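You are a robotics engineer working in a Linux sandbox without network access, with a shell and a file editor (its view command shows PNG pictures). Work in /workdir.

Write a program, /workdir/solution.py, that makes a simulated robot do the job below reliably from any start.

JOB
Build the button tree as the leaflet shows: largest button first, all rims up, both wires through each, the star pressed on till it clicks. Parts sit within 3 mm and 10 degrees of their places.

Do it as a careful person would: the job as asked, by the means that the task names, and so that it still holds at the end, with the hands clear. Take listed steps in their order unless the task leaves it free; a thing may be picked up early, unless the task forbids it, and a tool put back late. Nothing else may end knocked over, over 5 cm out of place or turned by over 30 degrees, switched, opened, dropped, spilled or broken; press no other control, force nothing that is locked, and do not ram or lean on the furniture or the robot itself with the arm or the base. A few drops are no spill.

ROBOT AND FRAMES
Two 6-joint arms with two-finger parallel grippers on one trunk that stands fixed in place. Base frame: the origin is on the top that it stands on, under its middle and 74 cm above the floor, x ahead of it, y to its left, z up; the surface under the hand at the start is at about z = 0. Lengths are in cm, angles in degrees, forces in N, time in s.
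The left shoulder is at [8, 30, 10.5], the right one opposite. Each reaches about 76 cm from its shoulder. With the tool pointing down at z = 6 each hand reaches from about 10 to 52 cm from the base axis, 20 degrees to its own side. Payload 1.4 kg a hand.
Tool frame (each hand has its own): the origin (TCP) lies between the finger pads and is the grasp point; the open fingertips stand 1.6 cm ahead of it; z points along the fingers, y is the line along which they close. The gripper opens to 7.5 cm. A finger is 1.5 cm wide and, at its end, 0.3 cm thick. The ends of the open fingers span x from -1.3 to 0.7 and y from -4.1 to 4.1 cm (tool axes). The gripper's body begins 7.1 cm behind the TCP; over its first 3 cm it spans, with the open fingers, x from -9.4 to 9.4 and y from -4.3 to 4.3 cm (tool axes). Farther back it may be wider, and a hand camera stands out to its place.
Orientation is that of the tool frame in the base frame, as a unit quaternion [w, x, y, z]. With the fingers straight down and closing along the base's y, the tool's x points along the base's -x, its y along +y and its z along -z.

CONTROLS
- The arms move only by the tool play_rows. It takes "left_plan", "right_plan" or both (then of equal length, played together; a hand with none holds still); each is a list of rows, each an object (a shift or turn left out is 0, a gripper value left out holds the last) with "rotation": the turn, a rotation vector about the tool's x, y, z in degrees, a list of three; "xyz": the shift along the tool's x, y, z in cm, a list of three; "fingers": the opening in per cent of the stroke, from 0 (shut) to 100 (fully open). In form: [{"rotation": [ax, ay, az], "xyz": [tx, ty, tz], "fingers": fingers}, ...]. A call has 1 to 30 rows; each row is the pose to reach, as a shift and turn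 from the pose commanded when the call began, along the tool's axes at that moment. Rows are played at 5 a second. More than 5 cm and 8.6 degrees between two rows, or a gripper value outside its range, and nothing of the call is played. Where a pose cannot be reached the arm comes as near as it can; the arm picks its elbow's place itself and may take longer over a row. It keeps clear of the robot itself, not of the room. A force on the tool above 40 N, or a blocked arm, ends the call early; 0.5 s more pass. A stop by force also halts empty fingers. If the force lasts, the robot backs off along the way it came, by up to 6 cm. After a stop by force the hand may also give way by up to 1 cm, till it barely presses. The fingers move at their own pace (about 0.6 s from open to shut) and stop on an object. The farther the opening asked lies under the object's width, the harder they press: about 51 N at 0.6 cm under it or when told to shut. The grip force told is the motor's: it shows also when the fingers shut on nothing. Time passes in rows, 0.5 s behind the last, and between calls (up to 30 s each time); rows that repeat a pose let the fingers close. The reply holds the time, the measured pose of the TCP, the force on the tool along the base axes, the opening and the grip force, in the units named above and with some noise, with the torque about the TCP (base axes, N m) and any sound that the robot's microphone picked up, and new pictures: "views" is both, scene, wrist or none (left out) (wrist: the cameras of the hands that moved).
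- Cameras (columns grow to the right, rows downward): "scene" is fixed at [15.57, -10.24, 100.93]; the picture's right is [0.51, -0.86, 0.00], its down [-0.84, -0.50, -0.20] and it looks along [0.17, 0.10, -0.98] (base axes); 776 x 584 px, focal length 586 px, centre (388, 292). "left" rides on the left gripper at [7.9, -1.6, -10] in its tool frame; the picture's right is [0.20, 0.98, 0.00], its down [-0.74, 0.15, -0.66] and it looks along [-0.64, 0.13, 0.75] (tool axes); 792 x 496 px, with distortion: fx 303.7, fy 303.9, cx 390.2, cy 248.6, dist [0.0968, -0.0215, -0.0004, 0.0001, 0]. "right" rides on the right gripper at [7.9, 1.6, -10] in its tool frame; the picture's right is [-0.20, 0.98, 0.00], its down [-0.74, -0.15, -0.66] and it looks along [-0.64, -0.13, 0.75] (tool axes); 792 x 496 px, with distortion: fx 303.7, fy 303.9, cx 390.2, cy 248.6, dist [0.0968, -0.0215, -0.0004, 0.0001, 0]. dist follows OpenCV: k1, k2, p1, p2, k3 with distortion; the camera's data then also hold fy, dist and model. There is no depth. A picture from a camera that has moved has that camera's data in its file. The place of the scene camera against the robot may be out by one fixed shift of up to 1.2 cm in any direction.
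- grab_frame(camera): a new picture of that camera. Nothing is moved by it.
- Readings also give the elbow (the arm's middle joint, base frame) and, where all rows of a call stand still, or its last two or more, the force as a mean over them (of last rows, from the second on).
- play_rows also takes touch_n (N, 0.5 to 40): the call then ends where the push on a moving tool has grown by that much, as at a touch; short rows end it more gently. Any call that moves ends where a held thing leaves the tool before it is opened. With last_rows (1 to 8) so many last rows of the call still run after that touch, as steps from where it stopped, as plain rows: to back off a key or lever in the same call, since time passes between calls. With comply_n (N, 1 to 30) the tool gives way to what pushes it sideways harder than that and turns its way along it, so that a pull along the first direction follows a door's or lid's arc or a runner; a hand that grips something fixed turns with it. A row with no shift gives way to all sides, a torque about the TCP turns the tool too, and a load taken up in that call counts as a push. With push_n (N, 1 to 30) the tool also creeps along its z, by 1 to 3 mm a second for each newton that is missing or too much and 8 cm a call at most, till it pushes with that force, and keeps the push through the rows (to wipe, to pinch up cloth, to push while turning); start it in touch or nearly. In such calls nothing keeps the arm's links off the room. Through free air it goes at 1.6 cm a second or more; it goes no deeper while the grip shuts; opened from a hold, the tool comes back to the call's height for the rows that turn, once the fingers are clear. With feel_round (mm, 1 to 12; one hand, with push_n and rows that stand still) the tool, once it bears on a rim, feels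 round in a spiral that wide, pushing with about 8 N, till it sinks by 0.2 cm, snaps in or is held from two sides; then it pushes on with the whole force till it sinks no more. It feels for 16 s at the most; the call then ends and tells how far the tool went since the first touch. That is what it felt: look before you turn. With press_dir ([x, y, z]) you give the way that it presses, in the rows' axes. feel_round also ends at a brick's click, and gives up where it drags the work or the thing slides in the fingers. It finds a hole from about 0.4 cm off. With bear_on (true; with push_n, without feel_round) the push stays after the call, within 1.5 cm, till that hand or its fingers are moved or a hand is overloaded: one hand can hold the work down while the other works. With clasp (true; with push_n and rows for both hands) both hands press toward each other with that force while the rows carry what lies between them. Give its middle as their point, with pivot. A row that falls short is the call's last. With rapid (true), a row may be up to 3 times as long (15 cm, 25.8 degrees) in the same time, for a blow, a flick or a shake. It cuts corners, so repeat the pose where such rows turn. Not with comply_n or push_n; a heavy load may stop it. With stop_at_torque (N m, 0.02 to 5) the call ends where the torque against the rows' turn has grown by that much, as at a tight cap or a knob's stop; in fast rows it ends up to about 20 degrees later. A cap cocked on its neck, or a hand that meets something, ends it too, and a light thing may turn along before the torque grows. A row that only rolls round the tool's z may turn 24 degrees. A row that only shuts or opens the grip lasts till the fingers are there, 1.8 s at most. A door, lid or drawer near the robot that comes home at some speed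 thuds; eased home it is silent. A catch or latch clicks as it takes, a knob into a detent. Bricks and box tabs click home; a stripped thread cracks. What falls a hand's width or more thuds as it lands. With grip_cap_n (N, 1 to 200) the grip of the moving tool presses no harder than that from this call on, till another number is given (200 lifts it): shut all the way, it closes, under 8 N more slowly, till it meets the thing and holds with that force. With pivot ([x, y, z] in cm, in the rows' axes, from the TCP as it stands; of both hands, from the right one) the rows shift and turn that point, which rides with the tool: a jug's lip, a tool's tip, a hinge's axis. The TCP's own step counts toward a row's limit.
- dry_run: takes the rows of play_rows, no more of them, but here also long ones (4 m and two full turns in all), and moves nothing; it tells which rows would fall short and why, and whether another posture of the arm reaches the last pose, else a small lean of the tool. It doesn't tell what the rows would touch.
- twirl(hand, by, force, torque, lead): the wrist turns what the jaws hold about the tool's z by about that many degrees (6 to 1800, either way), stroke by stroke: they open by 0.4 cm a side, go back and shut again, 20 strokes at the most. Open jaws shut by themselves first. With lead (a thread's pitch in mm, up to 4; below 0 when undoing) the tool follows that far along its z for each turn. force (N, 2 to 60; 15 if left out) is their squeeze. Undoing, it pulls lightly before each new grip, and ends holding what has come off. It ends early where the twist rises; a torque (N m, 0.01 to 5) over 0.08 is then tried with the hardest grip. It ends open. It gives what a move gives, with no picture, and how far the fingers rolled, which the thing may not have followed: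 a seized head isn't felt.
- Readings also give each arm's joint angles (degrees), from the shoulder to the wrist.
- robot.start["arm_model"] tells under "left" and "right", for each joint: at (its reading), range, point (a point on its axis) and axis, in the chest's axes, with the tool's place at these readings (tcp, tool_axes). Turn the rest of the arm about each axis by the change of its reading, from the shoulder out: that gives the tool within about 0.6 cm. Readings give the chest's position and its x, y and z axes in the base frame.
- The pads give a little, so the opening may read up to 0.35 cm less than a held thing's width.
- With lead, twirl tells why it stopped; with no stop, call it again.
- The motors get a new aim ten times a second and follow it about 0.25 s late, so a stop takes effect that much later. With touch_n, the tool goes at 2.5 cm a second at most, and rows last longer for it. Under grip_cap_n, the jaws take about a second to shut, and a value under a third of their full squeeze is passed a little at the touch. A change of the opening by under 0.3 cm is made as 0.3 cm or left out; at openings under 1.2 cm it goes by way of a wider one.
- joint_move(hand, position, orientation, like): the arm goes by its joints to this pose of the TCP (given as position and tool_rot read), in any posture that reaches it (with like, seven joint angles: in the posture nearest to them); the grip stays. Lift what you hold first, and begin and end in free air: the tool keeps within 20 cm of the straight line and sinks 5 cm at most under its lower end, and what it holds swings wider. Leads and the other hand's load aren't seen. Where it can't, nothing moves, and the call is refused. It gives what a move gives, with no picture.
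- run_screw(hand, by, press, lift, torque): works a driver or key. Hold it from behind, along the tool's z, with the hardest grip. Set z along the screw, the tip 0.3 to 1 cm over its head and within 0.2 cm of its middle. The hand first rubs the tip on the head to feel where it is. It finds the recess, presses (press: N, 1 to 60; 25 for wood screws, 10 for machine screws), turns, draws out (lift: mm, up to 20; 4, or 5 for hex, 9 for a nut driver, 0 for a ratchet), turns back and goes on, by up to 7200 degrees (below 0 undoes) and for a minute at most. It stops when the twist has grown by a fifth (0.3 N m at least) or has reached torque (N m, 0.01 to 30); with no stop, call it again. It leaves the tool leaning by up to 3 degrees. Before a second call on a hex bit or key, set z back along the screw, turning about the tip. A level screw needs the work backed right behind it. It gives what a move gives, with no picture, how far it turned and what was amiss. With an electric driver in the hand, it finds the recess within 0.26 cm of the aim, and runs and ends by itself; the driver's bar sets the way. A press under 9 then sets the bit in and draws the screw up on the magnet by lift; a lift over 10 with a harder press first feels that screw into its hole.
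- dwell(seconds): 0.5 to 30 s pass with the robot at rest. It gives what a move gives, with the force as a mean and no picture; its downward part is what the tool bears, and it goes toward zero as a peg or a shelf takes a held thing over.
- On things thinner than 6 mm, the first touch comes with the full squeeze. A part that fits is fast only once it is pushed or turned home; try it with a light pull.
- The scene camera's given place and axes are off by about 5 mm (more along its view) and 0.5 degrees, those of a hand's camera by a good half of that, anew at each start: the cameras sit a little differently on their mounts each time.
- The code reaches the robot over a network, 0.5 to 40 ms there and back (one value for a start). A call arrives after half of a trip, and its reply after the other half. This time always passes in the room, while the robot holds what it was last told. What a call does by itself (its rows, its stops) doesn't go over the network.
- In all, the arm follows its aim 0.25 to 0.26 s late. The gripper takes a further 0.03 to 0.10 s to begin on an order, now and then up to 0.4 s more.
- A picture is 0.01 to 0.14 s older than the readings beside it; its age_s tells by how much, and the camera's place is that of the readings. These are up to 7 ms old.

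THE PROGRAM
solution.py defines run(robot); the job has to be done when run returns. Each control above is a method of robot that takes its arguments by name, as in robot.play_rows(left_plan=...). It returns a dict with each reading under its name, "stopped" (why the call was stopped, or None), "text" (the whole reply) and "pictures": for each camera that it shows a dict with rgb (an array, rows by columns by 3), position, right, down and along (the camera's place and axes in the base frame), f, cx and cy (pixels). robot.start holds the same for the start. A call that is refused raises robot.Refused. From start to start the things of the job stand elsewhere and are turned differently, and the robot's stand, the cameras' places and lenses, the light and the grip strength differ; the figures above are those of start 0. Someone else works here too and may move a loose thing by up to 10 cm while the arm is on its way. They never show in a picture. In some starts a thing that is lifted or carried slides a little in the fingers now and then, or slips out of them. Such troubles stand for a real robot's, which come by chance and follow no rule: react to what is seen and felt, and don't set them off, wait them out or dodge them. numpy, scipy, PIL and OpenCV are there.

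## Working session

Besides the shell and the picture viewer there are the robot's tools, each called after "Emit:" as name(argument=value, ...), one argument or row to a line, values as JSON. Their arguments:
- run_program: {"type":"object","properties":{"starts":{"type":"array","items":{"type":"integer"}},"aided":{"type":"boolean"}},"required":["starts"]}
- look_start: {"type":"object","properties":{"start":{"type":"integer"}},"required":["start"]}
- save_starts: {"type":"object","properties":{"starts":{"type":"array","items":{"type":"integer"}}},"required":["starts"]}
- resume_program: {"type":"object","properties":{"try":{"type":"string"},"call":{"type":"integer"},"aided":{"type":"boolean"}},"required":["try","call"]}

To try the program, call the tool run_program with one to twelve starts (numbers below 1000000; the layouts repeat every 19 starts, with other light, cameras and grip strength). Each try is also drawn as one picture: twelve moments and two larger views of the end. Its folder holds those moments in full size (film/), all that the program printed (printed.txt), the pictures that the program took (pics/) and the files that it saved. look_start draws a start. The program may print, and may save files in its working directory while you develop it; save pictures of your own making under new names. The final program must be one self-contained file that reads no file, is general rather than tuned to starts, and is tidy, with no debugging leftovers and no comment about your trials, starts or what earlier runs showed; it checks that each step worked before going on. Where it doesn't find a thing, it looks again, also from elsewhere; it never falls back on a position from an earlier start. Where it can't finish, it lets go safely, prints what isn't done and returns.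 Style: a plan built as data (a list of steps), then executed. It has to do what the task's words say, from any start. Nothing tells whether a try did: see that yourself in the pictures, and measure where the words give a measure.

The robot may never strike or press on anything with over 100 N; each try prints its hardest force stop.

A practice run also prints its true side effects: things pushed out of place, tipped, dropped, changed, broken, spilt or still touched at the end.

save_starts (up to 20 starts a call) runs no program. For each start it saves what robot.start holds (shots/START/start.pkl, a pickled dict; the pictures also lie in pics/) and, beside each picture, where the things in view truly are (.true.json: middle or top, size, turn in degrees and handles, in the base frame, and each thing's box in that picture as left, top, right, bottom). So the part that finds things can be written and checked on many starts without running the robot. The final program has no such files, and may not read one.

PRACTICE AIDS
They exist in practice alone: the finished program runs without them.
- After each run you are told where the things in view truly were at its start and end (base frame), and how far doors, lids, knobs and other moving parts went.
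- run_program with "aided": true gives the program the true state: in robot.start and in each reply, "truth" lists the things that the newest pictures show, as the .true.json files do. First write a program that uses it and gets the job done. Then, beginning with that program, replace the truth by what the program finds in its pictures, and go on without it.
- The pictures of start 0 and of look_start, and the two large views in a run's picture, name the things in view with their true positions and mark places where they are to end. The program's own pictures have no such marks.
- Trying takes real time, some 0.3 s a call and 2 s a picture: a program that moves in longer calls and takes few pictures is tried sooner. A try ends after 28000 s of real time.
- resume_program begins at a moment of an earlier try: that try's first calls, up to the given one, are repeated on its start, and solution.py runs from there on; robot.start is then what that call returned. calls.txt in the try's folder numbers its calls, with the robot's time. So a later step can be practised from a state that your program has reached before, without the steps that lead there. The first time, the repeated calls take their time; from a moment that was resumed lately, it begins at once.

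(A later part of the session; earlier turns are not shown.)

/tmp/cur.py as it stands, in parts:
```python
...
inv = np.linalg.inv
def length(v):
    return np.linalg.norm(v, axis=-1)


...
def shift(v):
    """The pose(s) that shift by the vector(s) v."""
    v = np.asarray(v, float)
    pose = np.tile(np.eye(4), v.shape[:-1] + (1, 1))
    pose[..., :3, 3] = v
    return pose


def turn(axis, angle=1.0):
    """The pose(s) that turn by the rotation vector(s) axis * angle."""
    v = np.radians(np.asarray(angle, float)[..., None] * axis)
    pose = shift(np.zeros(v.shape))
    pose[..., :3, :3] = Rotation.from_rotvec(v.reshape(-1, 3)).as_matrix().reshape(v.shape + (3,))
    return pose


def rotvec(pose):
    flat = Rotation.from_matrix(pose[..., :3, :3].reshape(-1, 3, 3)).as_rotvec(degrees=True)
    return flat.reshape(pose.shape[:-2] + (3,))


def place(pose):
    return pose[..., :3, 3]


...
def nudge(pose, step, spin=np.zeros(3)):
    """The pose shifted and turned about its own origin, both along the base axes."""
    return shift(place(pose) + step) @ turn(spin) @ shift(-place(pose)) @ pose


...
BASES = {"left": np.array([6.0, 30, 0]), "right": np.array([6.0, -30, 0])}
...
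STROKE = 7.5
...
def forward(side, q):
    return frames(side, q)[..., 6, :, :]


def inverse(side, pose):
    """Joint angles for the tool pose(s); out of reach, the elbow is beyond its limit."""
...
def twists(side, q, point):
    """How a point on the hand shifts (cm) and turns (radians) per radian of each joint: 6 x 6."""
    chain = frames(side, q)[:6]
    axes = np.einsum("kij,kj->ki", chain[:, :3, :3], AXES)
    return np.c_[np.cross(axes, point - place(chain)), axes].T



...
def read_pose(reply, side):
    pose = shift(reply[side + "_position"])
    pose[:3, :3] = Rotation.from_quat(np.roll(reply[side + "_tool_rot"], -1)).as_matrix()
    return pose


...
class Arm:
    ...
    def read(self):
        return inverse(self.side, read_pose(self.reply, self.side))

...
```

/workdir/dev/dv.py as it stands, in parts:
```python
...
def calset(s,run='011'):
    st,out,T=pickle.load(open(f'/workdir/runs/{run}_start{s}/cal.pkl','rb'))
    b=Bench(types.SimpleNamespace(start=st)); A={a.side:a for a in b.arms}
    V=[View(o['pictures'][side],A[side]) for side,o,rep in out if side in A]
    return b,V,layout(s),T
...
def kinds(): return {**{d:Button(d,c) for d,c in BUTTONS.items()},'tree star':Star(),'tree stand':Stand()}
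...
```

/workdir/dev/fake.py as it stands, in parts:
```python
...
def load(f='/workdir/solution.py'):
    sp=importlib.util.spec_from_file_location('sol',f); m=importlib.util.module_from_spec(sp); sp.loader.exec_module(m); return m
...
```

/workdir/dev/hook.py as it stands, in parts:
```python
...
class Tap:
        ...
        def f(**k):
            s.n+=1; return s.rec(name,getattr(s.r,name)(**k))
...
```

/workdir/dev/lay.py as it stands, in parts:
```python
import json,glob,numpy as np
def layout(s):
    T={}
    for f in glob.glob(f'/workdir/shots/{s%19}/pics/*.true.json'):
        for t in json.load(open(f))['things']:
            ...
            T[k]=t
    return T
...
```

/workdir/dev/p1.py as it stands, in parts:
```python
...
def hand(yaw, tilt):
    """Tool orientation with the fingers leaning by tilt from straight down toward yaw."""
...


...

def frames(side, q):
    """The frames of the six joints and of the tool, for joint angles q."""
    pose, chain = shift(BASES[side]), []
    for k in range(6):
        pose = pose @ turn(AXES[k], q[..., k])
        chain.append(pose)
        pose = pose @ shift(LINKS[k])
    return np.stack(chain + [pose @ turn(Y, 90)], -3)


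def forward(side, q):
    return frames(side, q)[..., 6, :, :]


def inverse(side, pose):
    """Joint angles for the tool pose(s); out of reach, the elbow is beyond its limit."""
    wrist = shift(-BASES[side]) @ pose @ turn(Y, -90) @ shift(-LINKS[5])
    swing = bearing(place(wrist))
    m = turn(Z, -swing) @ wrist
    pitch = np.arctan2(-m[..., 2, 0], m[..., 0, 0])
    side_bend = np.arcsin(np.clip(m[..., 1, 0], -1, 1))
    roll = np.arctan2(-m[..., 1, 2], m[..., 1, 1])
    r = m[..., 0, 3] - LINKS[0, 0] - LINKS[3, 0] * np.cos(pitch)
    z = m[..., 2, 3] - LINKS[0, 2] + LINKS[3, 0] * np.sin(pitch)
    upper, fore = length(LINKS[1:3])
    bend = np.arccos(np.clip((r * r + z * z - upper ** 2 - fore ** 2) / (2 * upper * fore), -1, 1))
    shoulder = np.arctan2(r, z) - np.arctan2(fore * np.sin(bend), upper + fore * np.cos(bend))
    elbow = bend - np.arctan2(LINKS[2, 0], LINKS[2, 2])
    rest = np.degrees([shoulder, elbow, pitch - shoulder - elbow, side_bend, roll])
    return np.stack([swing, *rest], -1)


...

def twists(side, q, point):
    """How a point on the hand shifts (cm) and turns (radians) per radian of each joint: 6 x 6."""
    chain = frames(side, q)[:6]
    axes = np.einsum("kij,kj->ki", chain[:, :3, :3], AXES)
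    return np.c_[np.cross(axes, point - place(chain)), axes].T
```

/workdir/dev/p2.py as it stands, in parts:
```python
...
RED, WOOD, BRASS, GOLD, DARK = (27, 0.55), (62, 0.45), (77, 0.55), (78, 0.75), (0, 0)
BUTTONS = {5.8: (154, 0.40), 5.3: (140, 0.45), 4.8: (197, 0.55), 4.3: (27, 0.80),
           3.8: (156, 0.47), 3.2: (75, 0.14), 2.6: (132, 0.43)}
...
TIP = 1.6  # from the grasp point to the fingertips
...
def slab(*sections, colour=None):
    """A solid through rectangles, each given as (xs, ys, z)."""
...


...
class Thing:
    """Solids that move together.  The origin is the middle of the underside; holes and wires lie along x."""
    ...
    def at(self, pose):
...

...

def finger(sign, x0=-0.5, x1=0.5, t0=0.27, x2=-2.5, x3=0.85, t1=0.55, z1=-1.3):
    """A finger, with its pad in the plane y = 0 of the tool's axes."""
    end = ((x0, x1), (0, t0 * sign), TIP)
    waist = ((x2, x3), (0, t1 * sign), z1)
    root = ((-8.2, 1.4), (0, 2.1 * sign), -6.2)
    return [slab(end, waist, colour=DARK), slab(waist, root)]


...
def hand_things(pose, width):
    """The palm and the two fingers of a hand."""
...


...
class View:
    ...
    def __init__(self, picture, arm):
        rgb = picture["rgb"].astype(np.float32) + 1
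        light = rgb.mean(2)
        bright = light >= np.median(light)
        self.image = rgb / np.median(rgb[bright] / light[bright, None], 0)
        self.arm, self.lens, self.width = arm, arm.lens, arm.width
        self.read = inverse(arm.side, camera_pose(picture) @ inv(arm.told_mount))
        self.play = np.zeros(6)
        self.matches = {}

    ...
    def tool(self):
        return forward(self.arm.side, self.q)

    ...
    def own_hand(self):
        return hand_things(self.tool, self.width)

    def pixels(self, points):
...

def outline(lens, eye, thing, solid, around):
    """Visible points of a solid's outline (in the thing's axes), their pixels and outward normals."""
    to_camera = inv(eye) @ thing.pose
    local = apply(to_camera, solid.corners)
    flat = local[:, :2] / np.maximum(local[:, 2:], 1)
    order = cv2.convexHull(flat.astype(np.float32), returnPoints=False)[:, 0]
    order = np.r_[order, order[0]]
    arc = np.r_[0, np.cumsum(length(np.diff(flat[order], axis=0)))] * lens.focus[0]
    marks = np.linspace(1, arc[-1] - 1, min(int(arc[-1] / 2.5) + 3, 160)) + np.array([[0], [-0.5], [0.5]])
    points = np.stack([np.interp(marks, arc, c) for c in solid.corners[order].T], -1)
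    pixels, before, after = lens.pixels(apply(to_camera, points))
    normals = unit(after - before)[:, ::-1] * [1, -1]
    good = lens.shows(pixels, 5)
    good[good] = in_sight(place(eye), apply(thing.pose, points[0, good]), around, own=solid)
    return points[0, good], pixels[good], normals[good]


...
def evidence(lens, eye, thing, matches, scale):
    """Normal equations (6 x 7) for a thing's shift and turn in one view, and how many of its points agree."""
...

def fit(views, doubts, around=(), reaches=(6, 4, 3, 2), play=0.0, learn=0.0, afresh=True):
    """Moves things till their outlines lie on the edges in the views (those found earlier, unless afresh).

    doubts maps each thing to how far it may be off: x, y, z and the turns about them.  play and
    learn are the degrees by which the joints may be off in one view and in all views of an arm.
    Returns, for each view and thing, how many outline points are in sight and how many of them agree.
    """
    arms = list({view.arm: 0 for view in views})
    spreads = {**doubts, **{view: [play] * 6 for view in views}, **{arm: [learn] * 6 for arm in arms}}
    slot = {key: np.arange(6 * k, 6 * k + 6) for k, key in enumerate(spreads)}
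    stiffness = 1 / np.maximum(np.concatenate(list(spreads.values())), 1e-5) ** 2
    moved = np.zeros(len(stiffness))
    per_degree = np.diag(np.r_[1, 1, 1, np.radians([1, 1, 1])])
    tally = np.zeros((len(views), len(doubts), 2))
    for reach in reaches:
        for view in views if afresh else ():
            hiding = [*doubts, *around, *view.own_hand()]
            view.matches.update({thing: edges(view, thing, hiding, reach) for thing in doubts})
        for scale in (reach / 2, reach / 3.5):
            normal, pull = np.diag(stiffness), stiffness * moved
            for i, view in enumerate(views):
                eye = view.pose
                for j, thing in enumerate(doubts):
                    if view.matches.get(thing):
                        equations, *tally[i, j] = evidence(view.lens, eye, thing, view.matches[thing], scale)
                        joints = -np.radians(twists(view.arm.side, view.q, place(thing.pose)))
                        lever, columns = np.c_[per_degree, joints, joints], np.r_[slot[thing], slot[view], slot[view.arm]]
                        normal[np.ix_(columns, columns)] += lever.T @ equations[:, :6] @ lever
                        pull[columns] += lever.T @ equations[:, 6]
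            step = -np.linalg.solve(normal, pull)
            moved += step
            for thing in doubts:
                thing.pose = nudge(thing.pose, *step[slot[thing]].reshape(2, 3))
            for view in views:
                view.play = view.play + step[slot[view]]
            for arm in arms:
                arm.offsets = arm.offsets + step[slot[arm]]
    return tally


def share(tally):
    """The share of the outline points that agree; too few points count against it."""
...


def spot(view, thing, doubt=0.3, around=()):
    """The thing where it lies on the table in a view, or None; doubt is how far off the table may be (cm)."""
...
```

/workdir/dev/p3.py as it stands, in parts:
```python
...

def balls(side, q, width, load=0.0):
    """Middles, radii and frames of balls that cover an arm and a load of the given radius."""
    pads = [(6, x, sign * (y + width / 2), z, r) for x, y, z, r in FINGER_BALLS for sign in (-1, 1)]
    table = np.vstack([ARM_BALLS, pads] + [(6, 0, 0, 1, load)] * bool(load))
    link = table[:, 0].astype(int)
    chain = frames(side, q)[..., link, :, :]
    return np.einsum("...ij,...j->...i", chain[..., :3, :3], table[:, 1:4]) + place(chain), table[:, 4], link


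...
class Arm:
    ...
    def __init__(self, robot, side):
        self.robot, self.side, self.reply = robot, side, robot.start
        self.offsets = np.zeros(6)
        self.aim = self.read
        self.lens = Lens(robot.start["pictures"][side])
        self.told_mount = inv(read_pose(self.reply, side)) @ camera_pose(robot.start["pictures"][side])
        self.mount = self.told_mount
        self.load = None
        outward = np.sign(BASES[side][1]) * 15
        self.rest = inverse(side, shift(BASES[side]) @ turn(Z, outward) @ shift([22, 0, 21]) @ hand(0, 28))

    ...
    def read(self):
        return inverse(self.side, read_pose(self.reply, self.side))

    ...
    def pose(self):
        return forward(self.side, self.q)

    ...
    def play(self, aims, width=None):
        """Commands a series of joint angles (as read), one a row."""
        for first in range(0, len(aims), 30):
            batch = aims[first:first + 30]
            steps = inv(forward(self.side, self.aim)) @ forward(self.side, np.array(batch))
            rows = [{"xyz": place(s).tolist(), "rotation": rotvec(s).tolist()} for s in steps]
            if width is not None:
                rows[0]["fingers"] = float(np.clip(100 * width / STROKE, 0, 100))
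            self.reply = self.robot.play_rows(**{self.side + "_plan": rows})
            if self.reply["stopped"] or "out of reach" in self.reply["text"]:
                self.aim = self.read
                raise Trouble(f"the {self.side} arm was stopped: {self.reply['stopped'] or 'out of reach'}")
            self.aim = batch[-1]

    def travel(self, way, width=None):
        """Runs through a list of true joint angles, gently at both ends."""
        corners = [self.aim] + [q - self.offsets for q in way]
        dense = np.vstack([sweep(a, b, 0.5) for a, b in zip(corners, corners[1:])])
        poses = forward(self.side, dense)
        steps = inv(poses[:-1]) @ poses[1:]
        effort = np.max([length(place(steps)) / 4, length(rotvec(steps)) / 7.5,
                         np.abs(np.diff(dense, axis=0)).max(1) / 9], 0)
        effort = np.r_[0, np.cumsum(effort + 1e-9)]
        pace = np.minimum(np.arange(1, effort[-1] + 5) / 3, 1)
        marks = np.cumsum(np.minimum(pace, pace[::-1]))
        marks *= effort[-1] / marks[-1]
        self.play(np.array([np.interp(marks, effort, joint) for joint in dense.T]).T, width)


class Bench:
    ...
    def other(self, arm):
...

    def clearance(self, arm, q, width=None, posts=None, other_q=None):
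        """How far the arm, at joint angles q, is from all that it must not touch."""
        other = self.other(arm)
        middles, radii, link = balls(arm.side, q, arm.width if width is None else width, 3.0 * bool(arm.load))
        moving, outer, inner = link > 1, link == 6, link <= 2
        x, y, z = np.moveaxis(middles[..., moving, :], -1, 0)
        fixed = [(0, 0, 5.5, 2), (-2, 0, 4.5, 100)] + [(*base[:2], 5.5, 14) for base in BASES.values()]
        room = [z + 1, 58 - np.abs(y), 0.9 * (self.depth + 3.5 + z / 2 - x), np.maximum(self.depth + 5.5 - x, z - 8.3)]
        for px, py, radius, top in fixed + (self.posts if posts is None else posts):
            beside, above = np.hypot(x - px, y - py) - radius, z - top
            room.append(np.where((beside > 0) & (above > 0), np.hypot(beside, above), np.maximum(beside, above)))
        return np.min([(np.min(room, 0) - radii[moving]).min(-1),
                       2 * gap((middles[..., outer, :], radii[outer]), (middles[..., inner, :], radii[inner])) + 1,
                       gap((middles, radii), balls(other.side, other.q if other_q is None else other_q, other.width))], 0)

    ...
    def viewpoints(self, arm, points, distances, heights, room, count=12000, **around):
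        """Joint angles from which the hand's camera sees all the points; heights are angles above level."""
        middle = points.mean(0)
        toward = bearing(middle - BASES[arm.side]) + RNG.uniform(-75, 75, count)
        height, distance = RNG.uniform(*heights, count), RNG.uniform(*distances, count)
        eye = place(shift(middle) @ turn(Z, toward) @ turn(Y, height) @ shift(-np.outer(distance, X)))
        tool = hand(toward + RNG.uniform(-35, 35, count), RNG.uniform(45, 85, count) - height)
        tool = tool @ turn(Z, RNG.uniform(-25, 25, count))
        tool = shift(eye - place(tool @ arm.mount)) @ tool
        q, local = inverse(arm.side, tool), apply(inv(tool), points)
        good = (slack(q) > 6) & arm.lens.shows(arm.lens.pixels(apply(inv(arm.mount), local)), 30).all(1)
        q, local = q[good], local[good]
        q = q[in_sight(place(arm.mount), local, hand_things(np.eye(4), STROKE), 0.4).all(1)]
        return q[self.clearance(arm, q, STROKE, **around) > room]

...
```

View /tmp/m.png

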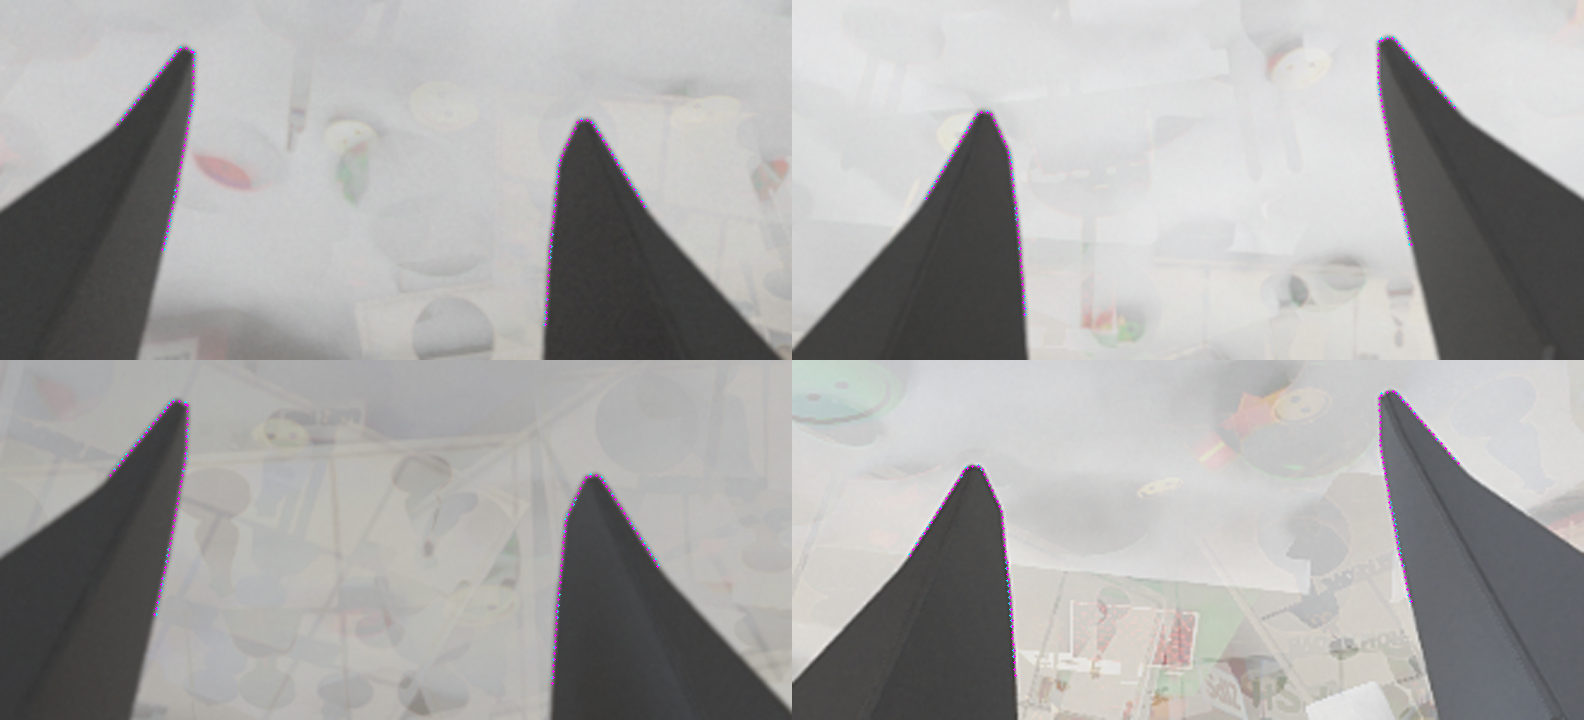

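```bash
cd /workdir/dev && python3 - <<'E'
s=open('p2.py').read()
a=s.index("def finger("); b=s.index("PALM = ")
s=s[:a]+'''def finger(sign, y=0.0):
    """A finger in the tool's axes, with its pad in the plane at y."""
    end = ((-0.55, 0.57), (y, y + 0.26 * sign), TIP)
    waist = ((-2.8, 0.75), (y, y + 0.67 * sign), -1.3)
    root = ((-8.2, 1.4), (y, y + 2.3 * sign), -6.2)
    return [slab(end, waist, colour=DARK), slab(waist, root)]


FINGERS = {sign: finger(sign) for sign in (-1, 1)}
'''+s[b:]
s=s.replace("        return hand_things(self.tool, self.width)\n","        return [] if self.width is None else hand_things(self.tool, self.width)\n")
s+='''

def learn_mount(arm, views):
    """Shifts the camera on its mount till the open fingers show where they are."""
    blend = copy.copy(views[0])
    blend.image = np.percentile([view.image for view in views], 80, 0).astype(np.float32)
    blend.width, blend.matches = None, {}
    fingers = Thing("fingers", finger(-1, -STROKE / 2) + finger(1, STROKE / 2), blend.tool)
    if share(fit([blend], {fingers: [0.4] * 3 + [0] * 3}, reaches=(16, 12, 8, 5, 3, 2))) > 0.6:
        arm.mount = inv(fingers.pose) @ blend.pose


def learn_offsets(views, stand, buttons):
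    """Finds the joint offsets with which all views agree on where the stand and the buttons are."""
    def adjust(things):
        for view in views:
            view.play, view.arm.offsets = np.zeros(6), np.zeros(6)
        doubts = {thing: [5, 5, 0, 0, 0, 0] for thing in things}
        return fit(views, doubts, reaches=(60, 30, 15, 8, 4, 2, 2), play=0.15, learn=2, afresh=False)

    def level(twin):
        return twin.at(shift(place(twin.pose) * [1, 1, 0]))

    alone = []
    for view in views:
        twin = spot(view, stand, 2.0)
        if twin:
            twin.pose = shift(place(twin.pose) * [1, 1, 0])
            alone.append(twin)
    adjust(alone)
    shared = []
    for thing in [stand, *buttons]:
        seen = {view: twin for view in views if (twin := spot(view, thing, 0.4))}
        if len(seen) > 1:
            places = np.array([place(twin.pose) * [1, 1, 0] for twin in seen.values()])
            shared.append(thing.at(shift(places[(length(places[:, None] - places) < 3).sum(1).argmax()])))
            for view, twin in seen.items():
                view.matches[shared[-1]] = view.matches[twin]
    return shared, adjust(shared)
'''
open('p2.py','w').write(s)
E
cat > t3.py <<'E'
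from dv import *
def calib(s,verbose=True):
    b,V,T,_=calset(s); K=kinds(); t0=time.time(); bad=[]
    for a in b.arms: learn_mount(a,[v for v in V if v.arm is a])
    sh,t=learn_offsets(V,K['tree stand'],[K[d] for d in BUTTONS]); nm={th.name:k for k,th in K.items()}; t1=time.time()
    E=np.array([place(th.pose)[:2]-T[nm[th.name]]['centre'][:2] for th in sh if nm[th.name] in T])
    if verbose:
        print(s,'n',(t[...,0]>0).sum(0),'inl',(share(t)>.45).sum(0),'err',E.mean(0),length(E-np.median(E,0)),'play',np.std([v.play for v in V],0),'t',round(t1-t0,1))
        n=[]
        for k,th in K.items():
            F=[f for v in V if (f:=spot(v,th))]; n.append(len(F))
            bad+=[f"{k}@{place(f.pose).round(1)}:{f.score:.2f}" for f in F if k in T and length(place(f.pose)[:2]-T[k]['centre'][:2])>3.5]
        print('   ',*[a.offsets for a in b.arms],n,*bad,round(time.time()-t1,1))
    return b,V,T,{nm[th.name]:th for th in sh},t
if __name__=='__main__':
  for s in map(int,sys.argv[1:]): calib(s)
E
cat > par.sh <<'E'
#!/bin/bash
# par.sh script.py : runs on starts 0..11 in two processes
export OMP_NUM_THREADS=1 OPENBLAS_NUM_THREADS=1
python3 $1 0 1 2 3 4 5 > /tmp/o1 2>&1 & python3 $1 6 7 8 9 10 11 > /tmp/o2 2>&1; wait; cat /tmp/o1 /tmp/o2 | sed 's/np.float64//g'
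E
chmod +x par.sh; ./par.sh t3.py
```

```text
0 n [14  9 13  7 10  7  9 10] inl [14  6 11  7 10  7  9 10] err [-0.9   0.22] [0.01 0.06 0.05 0.   0.07 0.03 0.01 0.02] play [0.26 0.2  0.26 0.23 0.23 0.1 ] t 3.7
    [-0.57  0.11  0.28  3.02  2.34  0.7 ] [-0.28 -0.31  0.7   2.45  1.29  0.7 ] [7, 13, 7, 9, 8, 9, 10, 4, 14] 5.3@[ 36.1 -13.9   0.4]:0.77 5.3@[ 36.  -15.    0.5]:0.75 3.8@[ 35.3 -13.9   0.3]:0.64 3.8
1 n [14  5  8  9  2  6 10 12] inl [14  5  6  9  2  6 10 12] err [0.64 0.03] [0.03 0.15 0.06 0.09 0.24 0.19 0.11 0.11] play [0.14 0.16 0.17 0.11 0.16 0.08] t 3.0
    [ 0.26  0.45 -1.    0.78  1.17 -3.51] [ 0.2   0.05 -0.62 -0.17 -1.03  0.48] [5, 8, 9, 3, 6, 10, 12, 6, 14] 5.3@[ 37.5 -24.1   0.7]:0.85 5.3@[ 38.1 -24.9  -0. ]:0.75 3.7
2 n [14  5  8  7  5  5  8  4] inl [14  5  8  7  5  5  8  4] err [-0.03 -0.43] [0.11 0.3  0.07 0.45 0.25 0.48 0.24 0.37] play [0.22 0.17 0.16 0.11 0.21 0.14] t 3.0
    [-2.33  0.62 -1.56  0.52  3.9  -1.79] [-0.66  0.52 -0.5   1.99 -2.15  0.78] [5, 8, 7, 5, 5, 8, 4, 3, 14] 3.6
3 n [14 10 11  7  7 11  6  7] inl [14  8  8  7  7 11  6  7] err [-0.21 -0.18] [0.08 0.16 0.14 0.21 0.1  0.09 0.09 0.15] play [0.22 0.14 0.2  0.2  0.26 0.1 ] t 3.2
    [-0.17  0.42 -0.37  1.53  0.9  -0.73] [-0.52 -0.3   0.58  1.26  0.02 -2.19] [10, 12, 7, 7, 12, 6, 7, 5, 14] 5.8@[32.3 18.6 -0.6]:0.71 5.8@[32.8 18.4 -0.6]:0.72 5.3@[ 44.1 -20.9   0.1]:0.77 5.3@[ 44.  -21.3   0.4]:0.65 5.3@[ 43.7 -21.2   0.6]:0.65 5.3@[ 43.8 -21.    0.4]:0.74 4.1
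4 n [14  4  3  7  8  6  3  6] inl [14  3  2  7  7  6  3  6] err [0.4  1.42] [0.52 1.69 1.24 1.36 0.52 1.05 0.65] play [0.18 0.17 0.21 0.18 0.19 0.16] t 2.8
    [ 4.47  0.55 -0.39  4.54 -0.06  1.66] [ 3.64  0.93 -1.08 -4.22 -0.37  1.37] [4, 4, 7, 7, 6, 3, 6, 3, 14] 5.8@[14.8  7.8 -0.7]:0.58 5.3@[ 36.9 -16.7   0.6]:0.78 5.3@[ 36.9 -17.7   0.7]:0.84 3.4
5 n [14  7  9  7  4  4  9 10] inl [14  6  8  7  4  3  9 10] err [ 0.08 -0.49] [0.07 0.18 0.08 0.21 0.14 0.15 0.14 0.19] play [0.17 0.16 0.1  0.17 0.24 0.13] t 3.1
    [ 0.03  0.15 -0.44  0.33 -2.01 -0.31] [ 0.19 -0.38  0.5   1.32 -3.08  1.41] [6, 8, 7, 4, 3, 9, 10, 2, 14] 3.5
6 n [14  9  8  8 10 10  6  9] inl [14  7  5  8  9 10  6  9] err [-0.47 -0.58] [0.17 0.5  0.53 0.64 0.5  0.58 0.34 0.17] play [0.19 0.18 0.2  0.22 0.24 0.09] t 3.6
    [-0.65  0.03 -0.19  1.41 -0.18 -2.26] [-2.06 -0.11  0.49  4.15  0.59  0.37] [8, 9, 8, 10, 10, 6, 9, 4, 14] 5.8@[14.1 20.3 -0.4]:0.57 5.3@[ 34.2 -12.4   0.4]:0.80 5.3@[ 34.1 -12.5   0.3]:0.82 5.3@[ 33.7 -12.    0.6]:0.86 5.3@[ 33.9 -13.3   0.5]:0.85 4.3@[56.5  9.  -0.1]:0.60 4.1
7 n [14  7 11  7  7  4  6 11] inl [14  5  9  7  7  4  6 11] err [0.98 0.08] [0.07 0.15 0.09 0.2  0.14 0.19 0.1  0.12] play [0.24 0.13 0.2  0.18 0.18 0.2 ] t 3.3
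    [-0.4   0.34 -0.98 -0.78  1.84 -0.99] [-0.08  0.25 -0.04 -1.25 -0.93  0.19] [7, 11, 7, 7, 4, 6, 11, 1, 14] 5.8@[27.1 25.8 -0.7]:0.75 5.8@[26.5 25.2 -0.4]:0.65 5.3@[ 40.3 -18.4   0.2]:0.81 5.3@[ 39.7 -18.5   0.3]:0.79 4.0
8 n [14  4  4  4  3  6 10] inl [14  2  4  4  3  6 10] err [0.44 0.27] [0.08 0.17 0.17 0.15 0.22 0.09 0.09] play [0.15 0.11 0.18 0.17 0.15 0.09] t 2.6
    [ 0.17  0.33 -0.55  0.51  0.99  1.07] [-1.07  0.35 -0.56  0.1   2.21  1.24] [4, 4, 1, 4, 3, 6, 10, 2, 14] 5.8@[35.9  9.9 -0.5]:0.65 5.8@[35.2  9.2 -0.1]:0.73 2.8
9 n [13  5  7 11  4  4  9 12] inl [11  3  7 11  4  4  9 12] err [ 1.89 -1.35] [10.08  0.61  0.25  0.39  0.55  0.36  0.26  0.24] play [0.15 0.2  0.11 0.16 0.21 0.12] t 3.0
    [-1.28  1.03 -1.75 -1.1   1.81 -0.52] [-0.54  0.25 -0.39  0.54 -2.55  0.33] [3, 7, 11, 4, 4, 9, 12, 2, 13] tree stand@[46.3  1.5 -0. ]:0.83 tree stand@[46.3  1.5 -0. ]:0.88 tree stand@[46.3  1.6 -0. ]:0.90 tree stand@[46.4  1.5 -0. ]:0.87 tree stand@[46.4  1.5 -0. ]:0.86 tree stand@[46.4  1.6 -0. ]:0.92 tree stand@[46.4  1.7 -0.1]:0.83 tree stand@[46.3  1.5  0. ]:0.87 tree stand@[46.3  1.5 -0. ]:0.83 tree stand@[46.4  1.5 -0.1]:0.87 tree stand@[46.4  1.6 -0. ]:0.80 2.8
10 n [14 11 13  6  8  9 10 13] inl [14  9  7  6  8  9 10 13] err [ 0.33 -0.43] [0.13 0.39 0.27 0.65 0.31 0.34 0.29 0.12] play [0.17 0.14 0.22 0.19 0.22 0.18] t 3.4
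    [-1.28  0.76 -1.2   0.28  0.79  1.35] [-0.85  0.22  0.1   2.54 -1.18 -0.45] [11, 13, 6, 8, 9, 10, 13, 5, 14] 5.8@[30.5 21.6 -0.2]:0.57 5.8@[30.5 21.9 -0.6]:0.81 5.3@[40.5 -5.4  0.2]:0.77 5.3@[40.5 -5.6  0.2]:0.80 5.3@[40.3 -6.4  0.5]:0.72 5.3@[40.2 -6.1  0.5]:0.65 5.3@[39.8 -6.2  0.4]:0.83 5.3@[39.2 -6.3  0.6]:0.85 4.5
11 n [14  2  4  3  7  6  7] inl [14  2  4  3  7  6  7] err [-1.62  0.21] [0.03 0.11 0.18 0.08 0.08 0.01 0.16] play [0.13 0.18 0.14 0.14 0.14 0.12] t 2.7
    [ 0.06  0.36 -0.11  4.32  1.68  0.38] [ 0.38  0.48  0.12  4.38 -0.52 -1.04] [0, 2, 4, 4, 7, 5, 7, 2, 14] 4.3@[45.2  6.1  0.1]:0.55 tree star@[ 47.8 -11.5   1.4]:0.56 3.8
```

```bash
cd /workdir/dev && cat > t4.py <<'E'
from t3 import *
from scipy.optimize import least_squares
out={}
for s in map(int,sys.argv[1:]):
    if s==9: continue
    b,V,T,sh,t=calib(s,False); R=[]
    for i,v in enumerate(V):
        ks=[k for j,k in enumerate(sh) if share(t[i,j])>.45 and k in T]
        if len(ks)<3: continue
        eye=v.pose; ths=[(sh[k].at(shift(np.array(T[k]['centre'])*[1,1,0])),v.matches[sh[k]]) for k in ks]
        for sc in (30,30,10,10,3,1,.6,.6):
            N=np.zeros((6,7))
            for th,m in ths:
                e=evidence(v.lens,eye,th,m,sc)[0]; d=place(th.pose)-place(eye); L=-np.eye(6); L[:3,3:]=-np.cross(np.eye(3),d).T
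                N+=L.T@np.c_[e[:,:6]@L,e[:,6]]
            x=-np.linalg.solve(N[:,:6],N[:,6]); eye=nudge(eye,x[:3],np.degrees(x[3:]))
        R.append((v.arm.side,v.read,eye@inv(v.arm.mount),eye,v.arm.mount,N[:,:6]))
    out[s]=R
pickle.dump(out,open(f'/tmp/cam{sys.argv[1]}.pkl','wb'))
E
./par.sh t4.py; cat > /tmp/a.py <<'E'
import sys; sys.path.insert(0,'/workdir/dev')
from dv import *
D={**pickle.load(open('/tmp/cam0.pkl','rb')),**pickle.load(open('/tmp/cam6.pkl','rb'))}
for s in (0,4,11):
    for side,q,tool,eye,m,N in D[s]:
        r=forward(side,q); print(s,side[0],q.round(0),'dp',place(tool)-place(r),'rot base',rotvec(tool@inv(r)),'tool',rotvec(inv(r)@tool))
E
python3 /tmp/a.py
```

```text
0 l [-30. -20.  23.  74.  -5.   2.] dp [ 0.21  0.89 -0.05] rot base [ 3.74  1.23 -0.58] tool [-2.31  3.12  0.89]
0 l [-86. -38.  31.  76.  -5.  25.] dp [ 1.47  1.48 -0.47] rot base [ 4.13 -2.44 -0.45] tool [-0.38  4.68  1.07]
0 l [-15. -12.  26.  74. -28. 109.] dp [ 0.06  0.56 -0.41] rot base [ 2.68  1.8  -1.13] tool [ 3.24  1.09 -0.08]
0 l [-35.  17. -13.  81. -18.  54.] dp [0.23 0.76 0.02] rot base [ 3.82  0.61 -0.94] tool [0.81 3.88 0.27]
0 l [-74. -10.   4.  81.   9. -41.] dp [ 0.94  1.22 -0.41] rot base [ 4.48 -1.48 -0.91] tool [-4.14  1.16  2.14]
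0 l [-106.  -43.   34.   66.   35.  -60.] dp [ 1.59  1.08 -0.9 ] rot base [ 3.92 -3.53 -0.19] tool [-3.59 -0.03  3.87]
0 r [ 24. -23.  19.  75.   9. -14.] dp [-0.33 -0.53 -0.13] rot base [ 0.72  3.08 -0.86] tool [-2.01  1.83  1.83]
0 r [66.  6. -6. 80. -2. 20.] dp [ 0.13 -1.25 -0.3 ] rot base [-1.87  2.43 -0.72] tool [-0.31  3.02  0.84]
0 r [102. -40.  27.  73. -11.  -4.] dp [ 0.59 -1.56 -0.87] rot base [-3.86  0.83  0.08] tool [-1.69  3.57  0.06]
0 r [ 79. -26.  36.  73. -23.  73.] dp [ 0.16 -1.48 -0.5 ] rot base [-2.16  1.55 -0.39] tool [ 2.01  1.72 -0.45]
0 r [ 48.  33. -26.  81.  10. -54.] dp [ 0.05 -1.07 -0.03] rot base [-1.62  2.91 -1.13] tool [-2.93  0.91  1.72]
0 r [  49.    9.    1.   81.   12. -107.] dp [ 0.14 -1.16 -0.32] rot base [-1.9   3.   -1.44] tool [-2.59 -1.87  2.11]
0 r [ 20. -35.  32.  80.  43. -77.] dp [-0.16 -0.55 -0.08] rot base [ 0.28  3.34 -0.1 ] tool [-2.21 -0.88  2.37]
4 l [-20.  16. -14.  79. -24.  45.] dp [ 0.09  0.97 -0.05] rot base [ 1.58  3.59 -0.74] tool [ 2.65  2.86 -0.87]
4 l [ -5.   5.   2.  80. -35. 108.] dp [-0.12  0.34 -0.12] rot base [ 0.3   3.8  -0.62] tool [ 3.29 -1.16 -1.66]
4 l [-59.  26. -16.  74.   5. -14.] dp [0.95 1.98 0.02] rot base [ 4.4   2.46 -1.57] tool [-1.22  4.74  1.98]
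4 r [ 19.  23. -19.  80.  39. -58.] dp [-0.37  0.78  0.25] rot base [ 0.81 -4.28 -1.39] tool [ 3.96 -1.57 -1.67]
4 r [  42.   21.  -12.   80.    9. -106.] dp [-0.66  1.38  0.23] rot base [ 2.75 -4.01 -2.39] tool [4.74 2.11 1.57]
4 r [ 40.  19. -12.  79.  -3.  53.] dp [-0.74  1.71  0.01] rot base [ 3.03 -3.42 -1.48] tool [-3.58 -2.67  1.76]
4 r [ 70.  39. -33.  78. -42.  89.] dp [-1.71  2.05 -0.53] rot base [ 4.57 -1.46 -1.57] tool [-2.5  -0.06  4.39]
4 r [ 63. -17.  33.  31. -25.  48.] dp [-2.05  1.58  0.98] rot base [ 4.42 -1.6  -0.39] tool [-3.04 -2.53  2.57]
11 l [-13.  13. -15.  80. -10.  48.] dp [ 0.04  0.68 -0.1 ] rot base [2.66 4.03 0.04] tool [ 2.29  4.22 -0.52]
11 l [-40. -30.  36.  73. -12.  62.] dp [ 0.63  1.43 -0.27] rot base [ 4.39  2.53 -0.12] tool [ 3.4   3.72 -0.54]
11 l [-53.  29. -17.  75.   2. -34.] dp [ 1.04  1.43 -0.02] rot base [ 4.57  1.24 -0.97] tool [-3.84  2.69  1.17]
11 l [ -66.    7.    4.   82.   37. -104.] dp [ 1.4   1.45 -0.06] rot base [ 5.29 -0.08 -0.53] tool [-2.96 -3.04  3.21]
11 r [ 62. -11.  27.  51.  15. -53.] dp [ 0.8  -1.91 -0.84] rot base [-4.77  1.35  0.84] tool [-3.6   3.51  0.1 ]
11 r [  39.    0.   14.   73.   30. -110.] dp [ 0.22 -1.24 -0.35] rot base [-3.13  2.47  0.87] tool [-3.87 -0.47  1.18]
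11 r [ 76.  30. -40.  80. -10.  12.] dp [ 0.94 -1.87 -1.02] rot base [-5.73  0.47  1.11] tool [ 1.6   5.13 -2.32]
11 r [ 78.  45. -46.  81. -36.  75.] dp [ 1.16 -1.86 -0.8 ] rot base [-5.91  1.22  0.91] tool [ 4.15  1.23 -4.3 ]
11 r [ 71.  15.   8.  41. -29.  68.] dp [ 0.74 -1.86 -1.19] rot base [-5.72  1.38  1.23] tool [ 4.13  1.8  -3.99]
```

```bash
cd /workdir/dev && cat > /tmp/a.py <<'E'
import sys; sys.path.insert(0,'/workdir/dev')
from dv import *
from scipy.optimize import least_squares
D={**pickle.load(open('/tmp/cam0.pkl','rb')),**pickle.load(open('/tmp/cam6.pkl','rb'))}
tot=[];ex=[]
for s,R in D.items():
    st=pickle.load(open(f'/workdir/shots/{s}/start.pkl','rb'))
    for side in BASES:
        rows=[r for r in R if r[0]==side]; q0=inverse(side,read_pose(st,side))
        if len(rows)<5: continue
        Ws=[]
        for _,q,tool,eye,m,N in rows:
            J=np.radians(twists(side,q,place(eye))); C=inv(N)+J@J.T*.12**2+np.diag([.03**2]*3+[0]*3); Ws.append(np.linalg.cholesky(inv(C)).T)
        def pred(o): return place(forward(side,q0))-place(forward(side,q0+o))
        def res(x,mode):
            c=[0*X,x[6:9],pred(x[:6]),pred(x[:6])+x[6:9]][mode]; o=[]
            for (_,q,tool,eye,m,N),W in zip(rows,Ws):
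                e=shift(c)@forward(side,q+x[:6])@m@turn(x[9:12]); o.append(W@np.r_[place(e)-place(eye),np.radians(rotvec(e@inv(eye)))])
            return np.r_[np.concatenate(o),x[:6]/2.5,x[6:9]/[3,3,3,.3][mode],x[9:12]/.3]
        F=[least_squares(res,np.zeros(12),args=(m,)) for m in range(4)]; x=F[1].x
        tot.append([2*f.cost/len(rows) for f in F]); ex.append(F[3].x)
        print(s,side[0],len(rows),np.array(tot[-1]).round(1),'off',x[:6],'c',x[6:9],'c-pred',x[6:9]-pred(x[:6]),'mrot',x[9:])
print(np.mean(tot,0),np.mean(ex,0),np.std(ex,0))
E
python3 /tmp/a.py
```

```text
0 l 6 [83.3 14.  16.2 14.1] off [-1.02  0.38  0.19  2.92  2.24  0.18] c [ 1.07 -0.01 -0.02] c-pred [-0.22  0.07 -0.04] mrot [-0.06  0.18  0.41]
0 r 7 [40.6 15.1 19.9 15.4] off [-0.32  0.27 -0.19  2.74  1.07  0.14] c [ 0.72 -0.35 -0.22] c-pred [-0.34 -0.22 -0.06] mrot [ 0.02 -0.04  0.76]
1 l 7 [13.7  6.1 11.3  6.2] off [-0.21  0.5  -0.24  0.08  1.14 -3.57] c [-0.38  0.16  0.25] c-pred [-0.29  0.09  0.06] mrot [-0.03  0.24  0.06]
1 r 7 [21.3  7.4 16.3  7.7] off [-0.01 -0.04 -0.55 -0.06 -0.97  0.29] c [-0.65  0.16 -0.16] c-pred [-0.42 -0.11  0.06] mrot [-0.16 -0.21  0.05]
2 l 7 [20.9  8.6 18.3  8.8] off [-0.98  0.25  0.63 -1.46  4.15 -1.14] c [-0.59 -0.36  0.75] c-pred [-0.18  0.17  0.3 ] mrot [ 0.29 -0.03 -0.4 ]
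2 r 7 [21.1  9.3 13.4  9.6] off [ 0.05  0.24  0.04  1.83 -2.4   0.44] c [ 0.51  0.29 -0.09] c-pred [-0.25 -0.34 -0.08] mrot [-0.19 -0.1   0.39]
3 l 6 [18.1  7.7 13.6  7.9] off [-0.19  0.22  0.15  1.49  0.75 -0.93] c [0.35 0.02 0.  ] c-pred [-0.32  0.06 -0.06] mrot [-0.21  0.32  0.28]
3 r 6 [10.2  6.6 12.3  7.3] off [-0.74 -0.03  1.54  0.21  0.07 -2.94] c [0.23 0.14 0.46] c-pred [-0.44 -0.5  -0.06] mrot [ 0.12 -0.13  0.36]
4 r 5 [181.6  22.3  43.2  22.8] off [-0.15  0.76  1.51 -6.91 -0.27  1.18] c [-2.68  0.15  1.02] c-pred [-0.33  0.08 -0.42] mrot [ 0.29 -0.38  0.07]
5 l 7 [20.4  9.7 11.3  9.8] off [ 0.42  0.12  0.14 -0.29 -1.74 -0.31] c [-0.21  0.32  0.22] c-pred [-0.13  0.04  0.09] mrot [ 0.25 -0.21 -0.32]
5 r 7 [11.2  8.8 11.9  9. ] off [ 0.95 -0.03  0.38  1.   -3.15  1.87] c [0.32 0.08 0.14] c-pred [-0.23 -0.14  0.11] mrot [ 0.25 -0.01 -0.23]
6 l 6 [12.5  9.  12.   9.1] off [ 0.35  0.27 -0.54  1.56 -0.28 -2.48] c [ 0.19  0.16 -0.12] c-pred [-0.24  0.1   0.05] mrot [0.08 0.14 0.03]
6 r 7 [108.1   8.6  14.8   8.8] off [-0.57  0.45 -1.68  5.79  0.69  0.19] c [ 1.51 -0.11 -0.73] c-pred [-0.26 -0.22  0.13] mrot [ 0.19 -0.15  0.2 ]
7 l 6 [50.9 10.3 11.8 10.4] off [-0.31  0.33 -0.95 -0.73  1.65 -0.85] c [-0.83 -0.12 -0.1 ] c-pred [-0.15  0.1   0.01] mrot [-0.05  0.02  0.05]
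7 r 7 [49.  17.9 33.  18.5] off [-0.33  0.4   1.77 -3.02 -0.79 -0.37] c [-1.02  0.1   0.75] c-pred [-0.41 -0.36 -0.34] mrot [-0.09 -0.19  0.25]
10 l 7 [27.9  9.4 12.8  9.5] off [-0.1   0.85 -1.86  1.03  0.71  1.1 ] c [-0.5  -0.12 -0.4 ] c-pred [-0.21  0.11 -0.13] mrot [-0.22 -0.02  0.34]
10 r 7 [27.3 15.1 25.5 15.8] off [ 0.12  0.05  1.71  1.06 -1.25 -1.11] c [0.43 0.13 0.57] c-pred [-0.65 -0.25  0.03] mrot [ 0.17 -0.25  0.45]
11 r 5 [30.1  7.   8.6  7.2] off [ 0.17  0.7   0.61  3.71 -0.41 -0.96] c [ 1.47 -0.19  0.26] c-pred [-0.28 -0.3   0.01] mrot [ 0.37 -0.01 -0.26]
[41.56 10.73 17.01 10.99] [-0.13  0.31  0.13  0.62  0.07 -0.49 -0.28 -0.08 -0.02  0.06 -0.05  0.13] [0.48 0.25 1.01 2.66 1.69 1.38 0.11 0.18 0.16 0.19 0.18 0.3 ]
```

```bash
cd /workdir/dev
python3 - <<'E'
s=open('p1.py').read()
s=s.replace("def frames(side, q)","def frames(base, q)").replace("shift(BASES[side]), []","shift(base), []").replace("def forward(side, q):\n    return frames(side, q)","def forward(base, q):\n    return frames(base, q)")
s=s.replace("def inverse(side, pose)","def inverse(base, pose)").replace("shift(-BASES[side])","shift(-base)").replace("def twists(side, q, point)","def twists(base, q, point)").replace("chain = frames(side, q)","chain = frames(base, q)")
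open('p1.py','w').write(s)
s=open('p2.py').read()
s=s.replace("inverse(arm.side, camera_pose","inverse(arm.told_base, camera_pose").replace("forward(self.arm.side, self.q)","forward(self.arm.base, self.q)")
s=s.replace("""{arm: [learn] * 6 for arm in arms}}
    slot = {key: np.arange(6 * k, 6 * k + 6) for k, key in enumerate(spreads)}
""","""{arm: learn * ARM_DOUBT for arm in arms}}
    ends = np.cumsum([len(spread) for spread in spreads.values()])
    slot = {key: np.arange(end - len(spreads[key]), end) for key, end in zip(spreads, ends)}
""")
s=s.replace("""                        joints = -np.radians(twists(view.arm.side, view.q, place(thing.pose)))
                        lever, columns = np.c_[per_degree, joints, joints], np.r_[slot[thing], slot[view], slot[view.arm]]
""","""                        joints = np.radians(twists(view.arm.base, view.q, place(thing.pose)))
                        lever = np.c_[per_degree, -joints, -joints @ np.eye(6, 9) - np.eye(6, 3) @ view.arm.base_shifts]
                        columns = np.r_[slot[thing], slot[view], slot[view.arm]]
""")
s=s.replace("arm.offsets = arm.offsets + step[slot[arm]]","arm.set_errors(arm.errors + step[slot[arm]])")
s=s.replace("play=0.0, learn=0.0, afresh","play=0.0, learn=False, afresh").replace("learn=2, afresh","learn=True, afresh")
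s=s.replace("""play and
    learn are the degrees by which the joints may be off in one view and in all views of an arm.""","""play is the
    degrees by which the joints may be off in one view; with learn, the arms' own errors are fitted too.""")
s=s.replace("            view.play, view.arm.offsets = np.zeros(6), np.zeros(6)\n","            view.play = np.zeros(6)\n            view.arm.set_errors(np.zeros(9))\n")
s=s.replace("def outline(lens","ARM_DOUBT = np.array([0.8, 0.6, 1.2, 3, 2, 2, 0.25, 0.25, 0.3])  # joint offsets, then a shift of the base\n\n\ndef outline(lens")
s=s.replace("""    def level(twin):
        return twin.at(shift(place(twin.pose) * [1, 1, 0]))

""","")
open('p2.py','w').write(s)
s=open('p3.py').read()
s=s.replace("def balls(side, q","def balls(base, q").replace("frames(side, q)","frames(base, q)")
s=s.replace("""        self.offsets = np.zeros(6)
        self.aim = self.read
""","""        self.told_base = BASES[side]
        self.aim = self.first = self.read
        self.set_errors(np.zeros(9))
""")
s=s.replace("self.rest = inverse(side, shift(BASES[side]) @ turn(Z, outward) @ shift([22, 0, 21]) @ hand(0, 28))","""self.rest = inverse(np.zeros(3), turn(Z, outward) @ shift([22, 0, 21]) @ hand(0, 28))

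    def set_errors(self, errors):
        \"\"\"Takes six joint offsets and a shift; the offsets leave the tool's place at the start as it was read.\"\"\"
        self.errors, self.offsets = errors, errors[:6]
        told, true = place(forward(self.told_base, np.array([self.first, self.first + self.offsets])))
        self.base = self.told_base + told - true + errors[6:]
        self.base_shifts = np.c_[-np.radians(twists(self.told_base, self.first + self.offsets, true)[:3]), np.eye(3)]""")
s=s.replace("inverse(self.side, read_pose","inverse(self.told_base, read_pose").replace("return forward(self.side, self.q)","return forward(self.base, self.q)")
s=s.replace("inv(forward(self.side, self.aim)) @ forward(self.side, np.array(batch))","inv(forward(self.base, self.aim)) @ forward(self.base, np.array(batch))").replace("forward(self.side, dense)","forward(self.base, dense)")
s=s.replace("balls(arm.side","balls(arm.base").replace("balls(other.side","balls(other.base").replace("BASES[arm.side]","arm.base").replace("inverse(arm.side, tool)","inverse(arm.base, tool)")
open('p3.py','w').write(s)
E
sed -i 's/\*\[a.offsets for a in b.arms\],n,\*bad/*[a.errors[6:] for a in b.arms],n,*bad[:0]/' t3.py; ./par.sh t3.py
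```

```text
0 n [14  9 13  7 10  7  9 10] inl [14  6 10  6 10  7  9 10] err [ 0.2 -0.1] [0.02 0.1  0.07 0.04 0.13 0.06 0.04 0.05] play [0.25 0.2  0.26 0.19 0.22 0.12] t 4.0
    [-0.07  0.12  0.02] [ 0.08 -0.14  0.05] [7, 13, 7, 9, 8, 9, 10, 4, 14] 4.0
1 n [14  5  8  9  2  6 10 12] inl [14  5  6  9  2  6 10 12] err [0.42 0.03] [0.02 0.25 0.12 0.18 0.32 0.14 0.17 0.1 ] play [0.14 0.16 0.16 0.09 0.16 0.07] t 3.5
    [0.19 0.22 0.17] [-0.22 -0.22  0.18] [5, 8, 9, 3, 6, 10, 12, 6, 14] 4.2
2 n [14  5  8  7  5  5  8  4] inl [14  5  8  7  5  5  8  4] err [0.09 0.07] [0.1  0.17 0.12 0.17 0.05 0.14 0.13 0.13] play [0.23 0.17 0.13 0.12 0.21 0.12] t 3.4
    [-0.13  0.25  0.31] [ 0.13 -0.26  0.07] [5, 8, 7, 5, 5, 8, 4, 3, 14] 3.8
3 n [14 10 11  7  7 11  6  7] inl [14  8  8  7  7 11  6  7] err [0.36 0.02] [0.08 0.17 0.14 0.21 0.12 0.09 0.11 0.16] play [0.25 0.15 0.2  0.18 0.25 0.13] t 3.7
    [ 0.12  0.3  -0.02] [-0.13 -0.31  0.02] [10, 12, 7, 7, 12, 6, 7, 5, 14] 4.4
4 n [14  4  4  7  8  6  3  6] inl [14  3  2  7  7  6  3  6] err [ 0.27 -0.3 ] [0.2  0.31 0.11 0.26 0.16 0.06 0.02] play [0.18 0.19 0.2  0.16 0.18 0.15] t 3.1
    [-0.15  0.26  0.29] [ 0.15 -0.27 -0.39] [4, 4, 7, 7, 6, 3, 6, 4, 14] 3.9
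5 n [14  7  9  7  4  4  9 10] inl [14  6  8  7  4  3  9 10] err [0.17 0.17] [0.03 0.1  0.02 0.11 0.03 0.17 0.04 0.05] play [0.14 0.18 0.11 0.16 0.22 0.12] t 3.3
    [0.09 0.11 0.09] [-0.09 -0.11  0.12] [6, 8, 7, 4, 3, 9, 10, 2, 14] 3.9
6 n [14  9  8  8 10 10  6  9] inl [14  7  5  8  9 10  6  9] err [0.44 0.17] [0.08 0.15 0.17 0.27 0.17 0.26 0.1  0.07] play [0.18 0.15 0.18 0.17 0.22 0.09] t 3.9
    [0.19 0.24 0.1 ] [-0.2  -0.24  0.17] [9, 9, 8, 10, 10, 6, 9, 4, 14] 4.2
7 n [14  7 11  7  7  4  6 11] inl [14  5  9  7  7  4  6 11] err [0.33 0.15] [0.05 0.17 0.11 0.2  0.15 0.2  0.11 0.14] play [0.23 0.15 0.18 0.15 0.17 0.21] t 3.7
    [0.03 0.3  0.12] [-0.03 -0.3  -0.22] [7, 11, 7, 7, 4, 6, 11, 2, 14] 4.8
8 n [14  4  4  4  3  6 10] inl [14  2  4  4  3  6 10] err [ 0.27 -0.17] [0.08 0.24 0.07 0.22 0.21 0.   0.05] play [0.14 0.12 0.16 0.14 0.15 0.09] t 3.0
    [-0.16  0.27  0.07] [ 0.16 -0.28  0.06] [4, 4, 1, 4, 3, 6, 10, 2, 14] 3.3
9 n [13  5  7 11  4  4  9 12] inl [11  3  7 11  4  4  9 12] err [ 1.38 -0.77] [10.09  0.16  0.04  0.14  0.08  0.13  0.05  0.13] play [0.15 0.2  0.09 0.16 0.2  0.1 ] t 3.3
    [0.07 0.33 0.05] [-0.08 -0.33  0.05] [3, 7, 11, 4, 4, 9, 12, 2, 13] 3.0
10 n [14 11 13  6  8  9 10 13] inl [14  9  7  6  8  9 10 13] err [0.38 0.09] [0.05 0.07 0.13 0.22 0.08 0.16 0.02 0.03] play [0.16 0.17 0.21 0.16 0.22 0.18] t 3.7
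    [ 0.05  0.26 -0.01] [-0.05 -0.27  0.03] [11, 13, 6, 8, 9, 10, 13, 5, 14] 4.9
11 n [14  2  4  3  7  5  7] inl [14  2  4  3  7  5  7] err [0.11 0.03] [0.06 0.08 0.08 0.09 0.08 0.   0.15] play [0.11 0.17 0.14 0.13 0.13 0.12] t 3.0
    [0.12 0.3  0.22] [-0.11 -0.3   0.08] [0, 2, 4, 4, 7, 5, 7, 2, 14] 4.0
```

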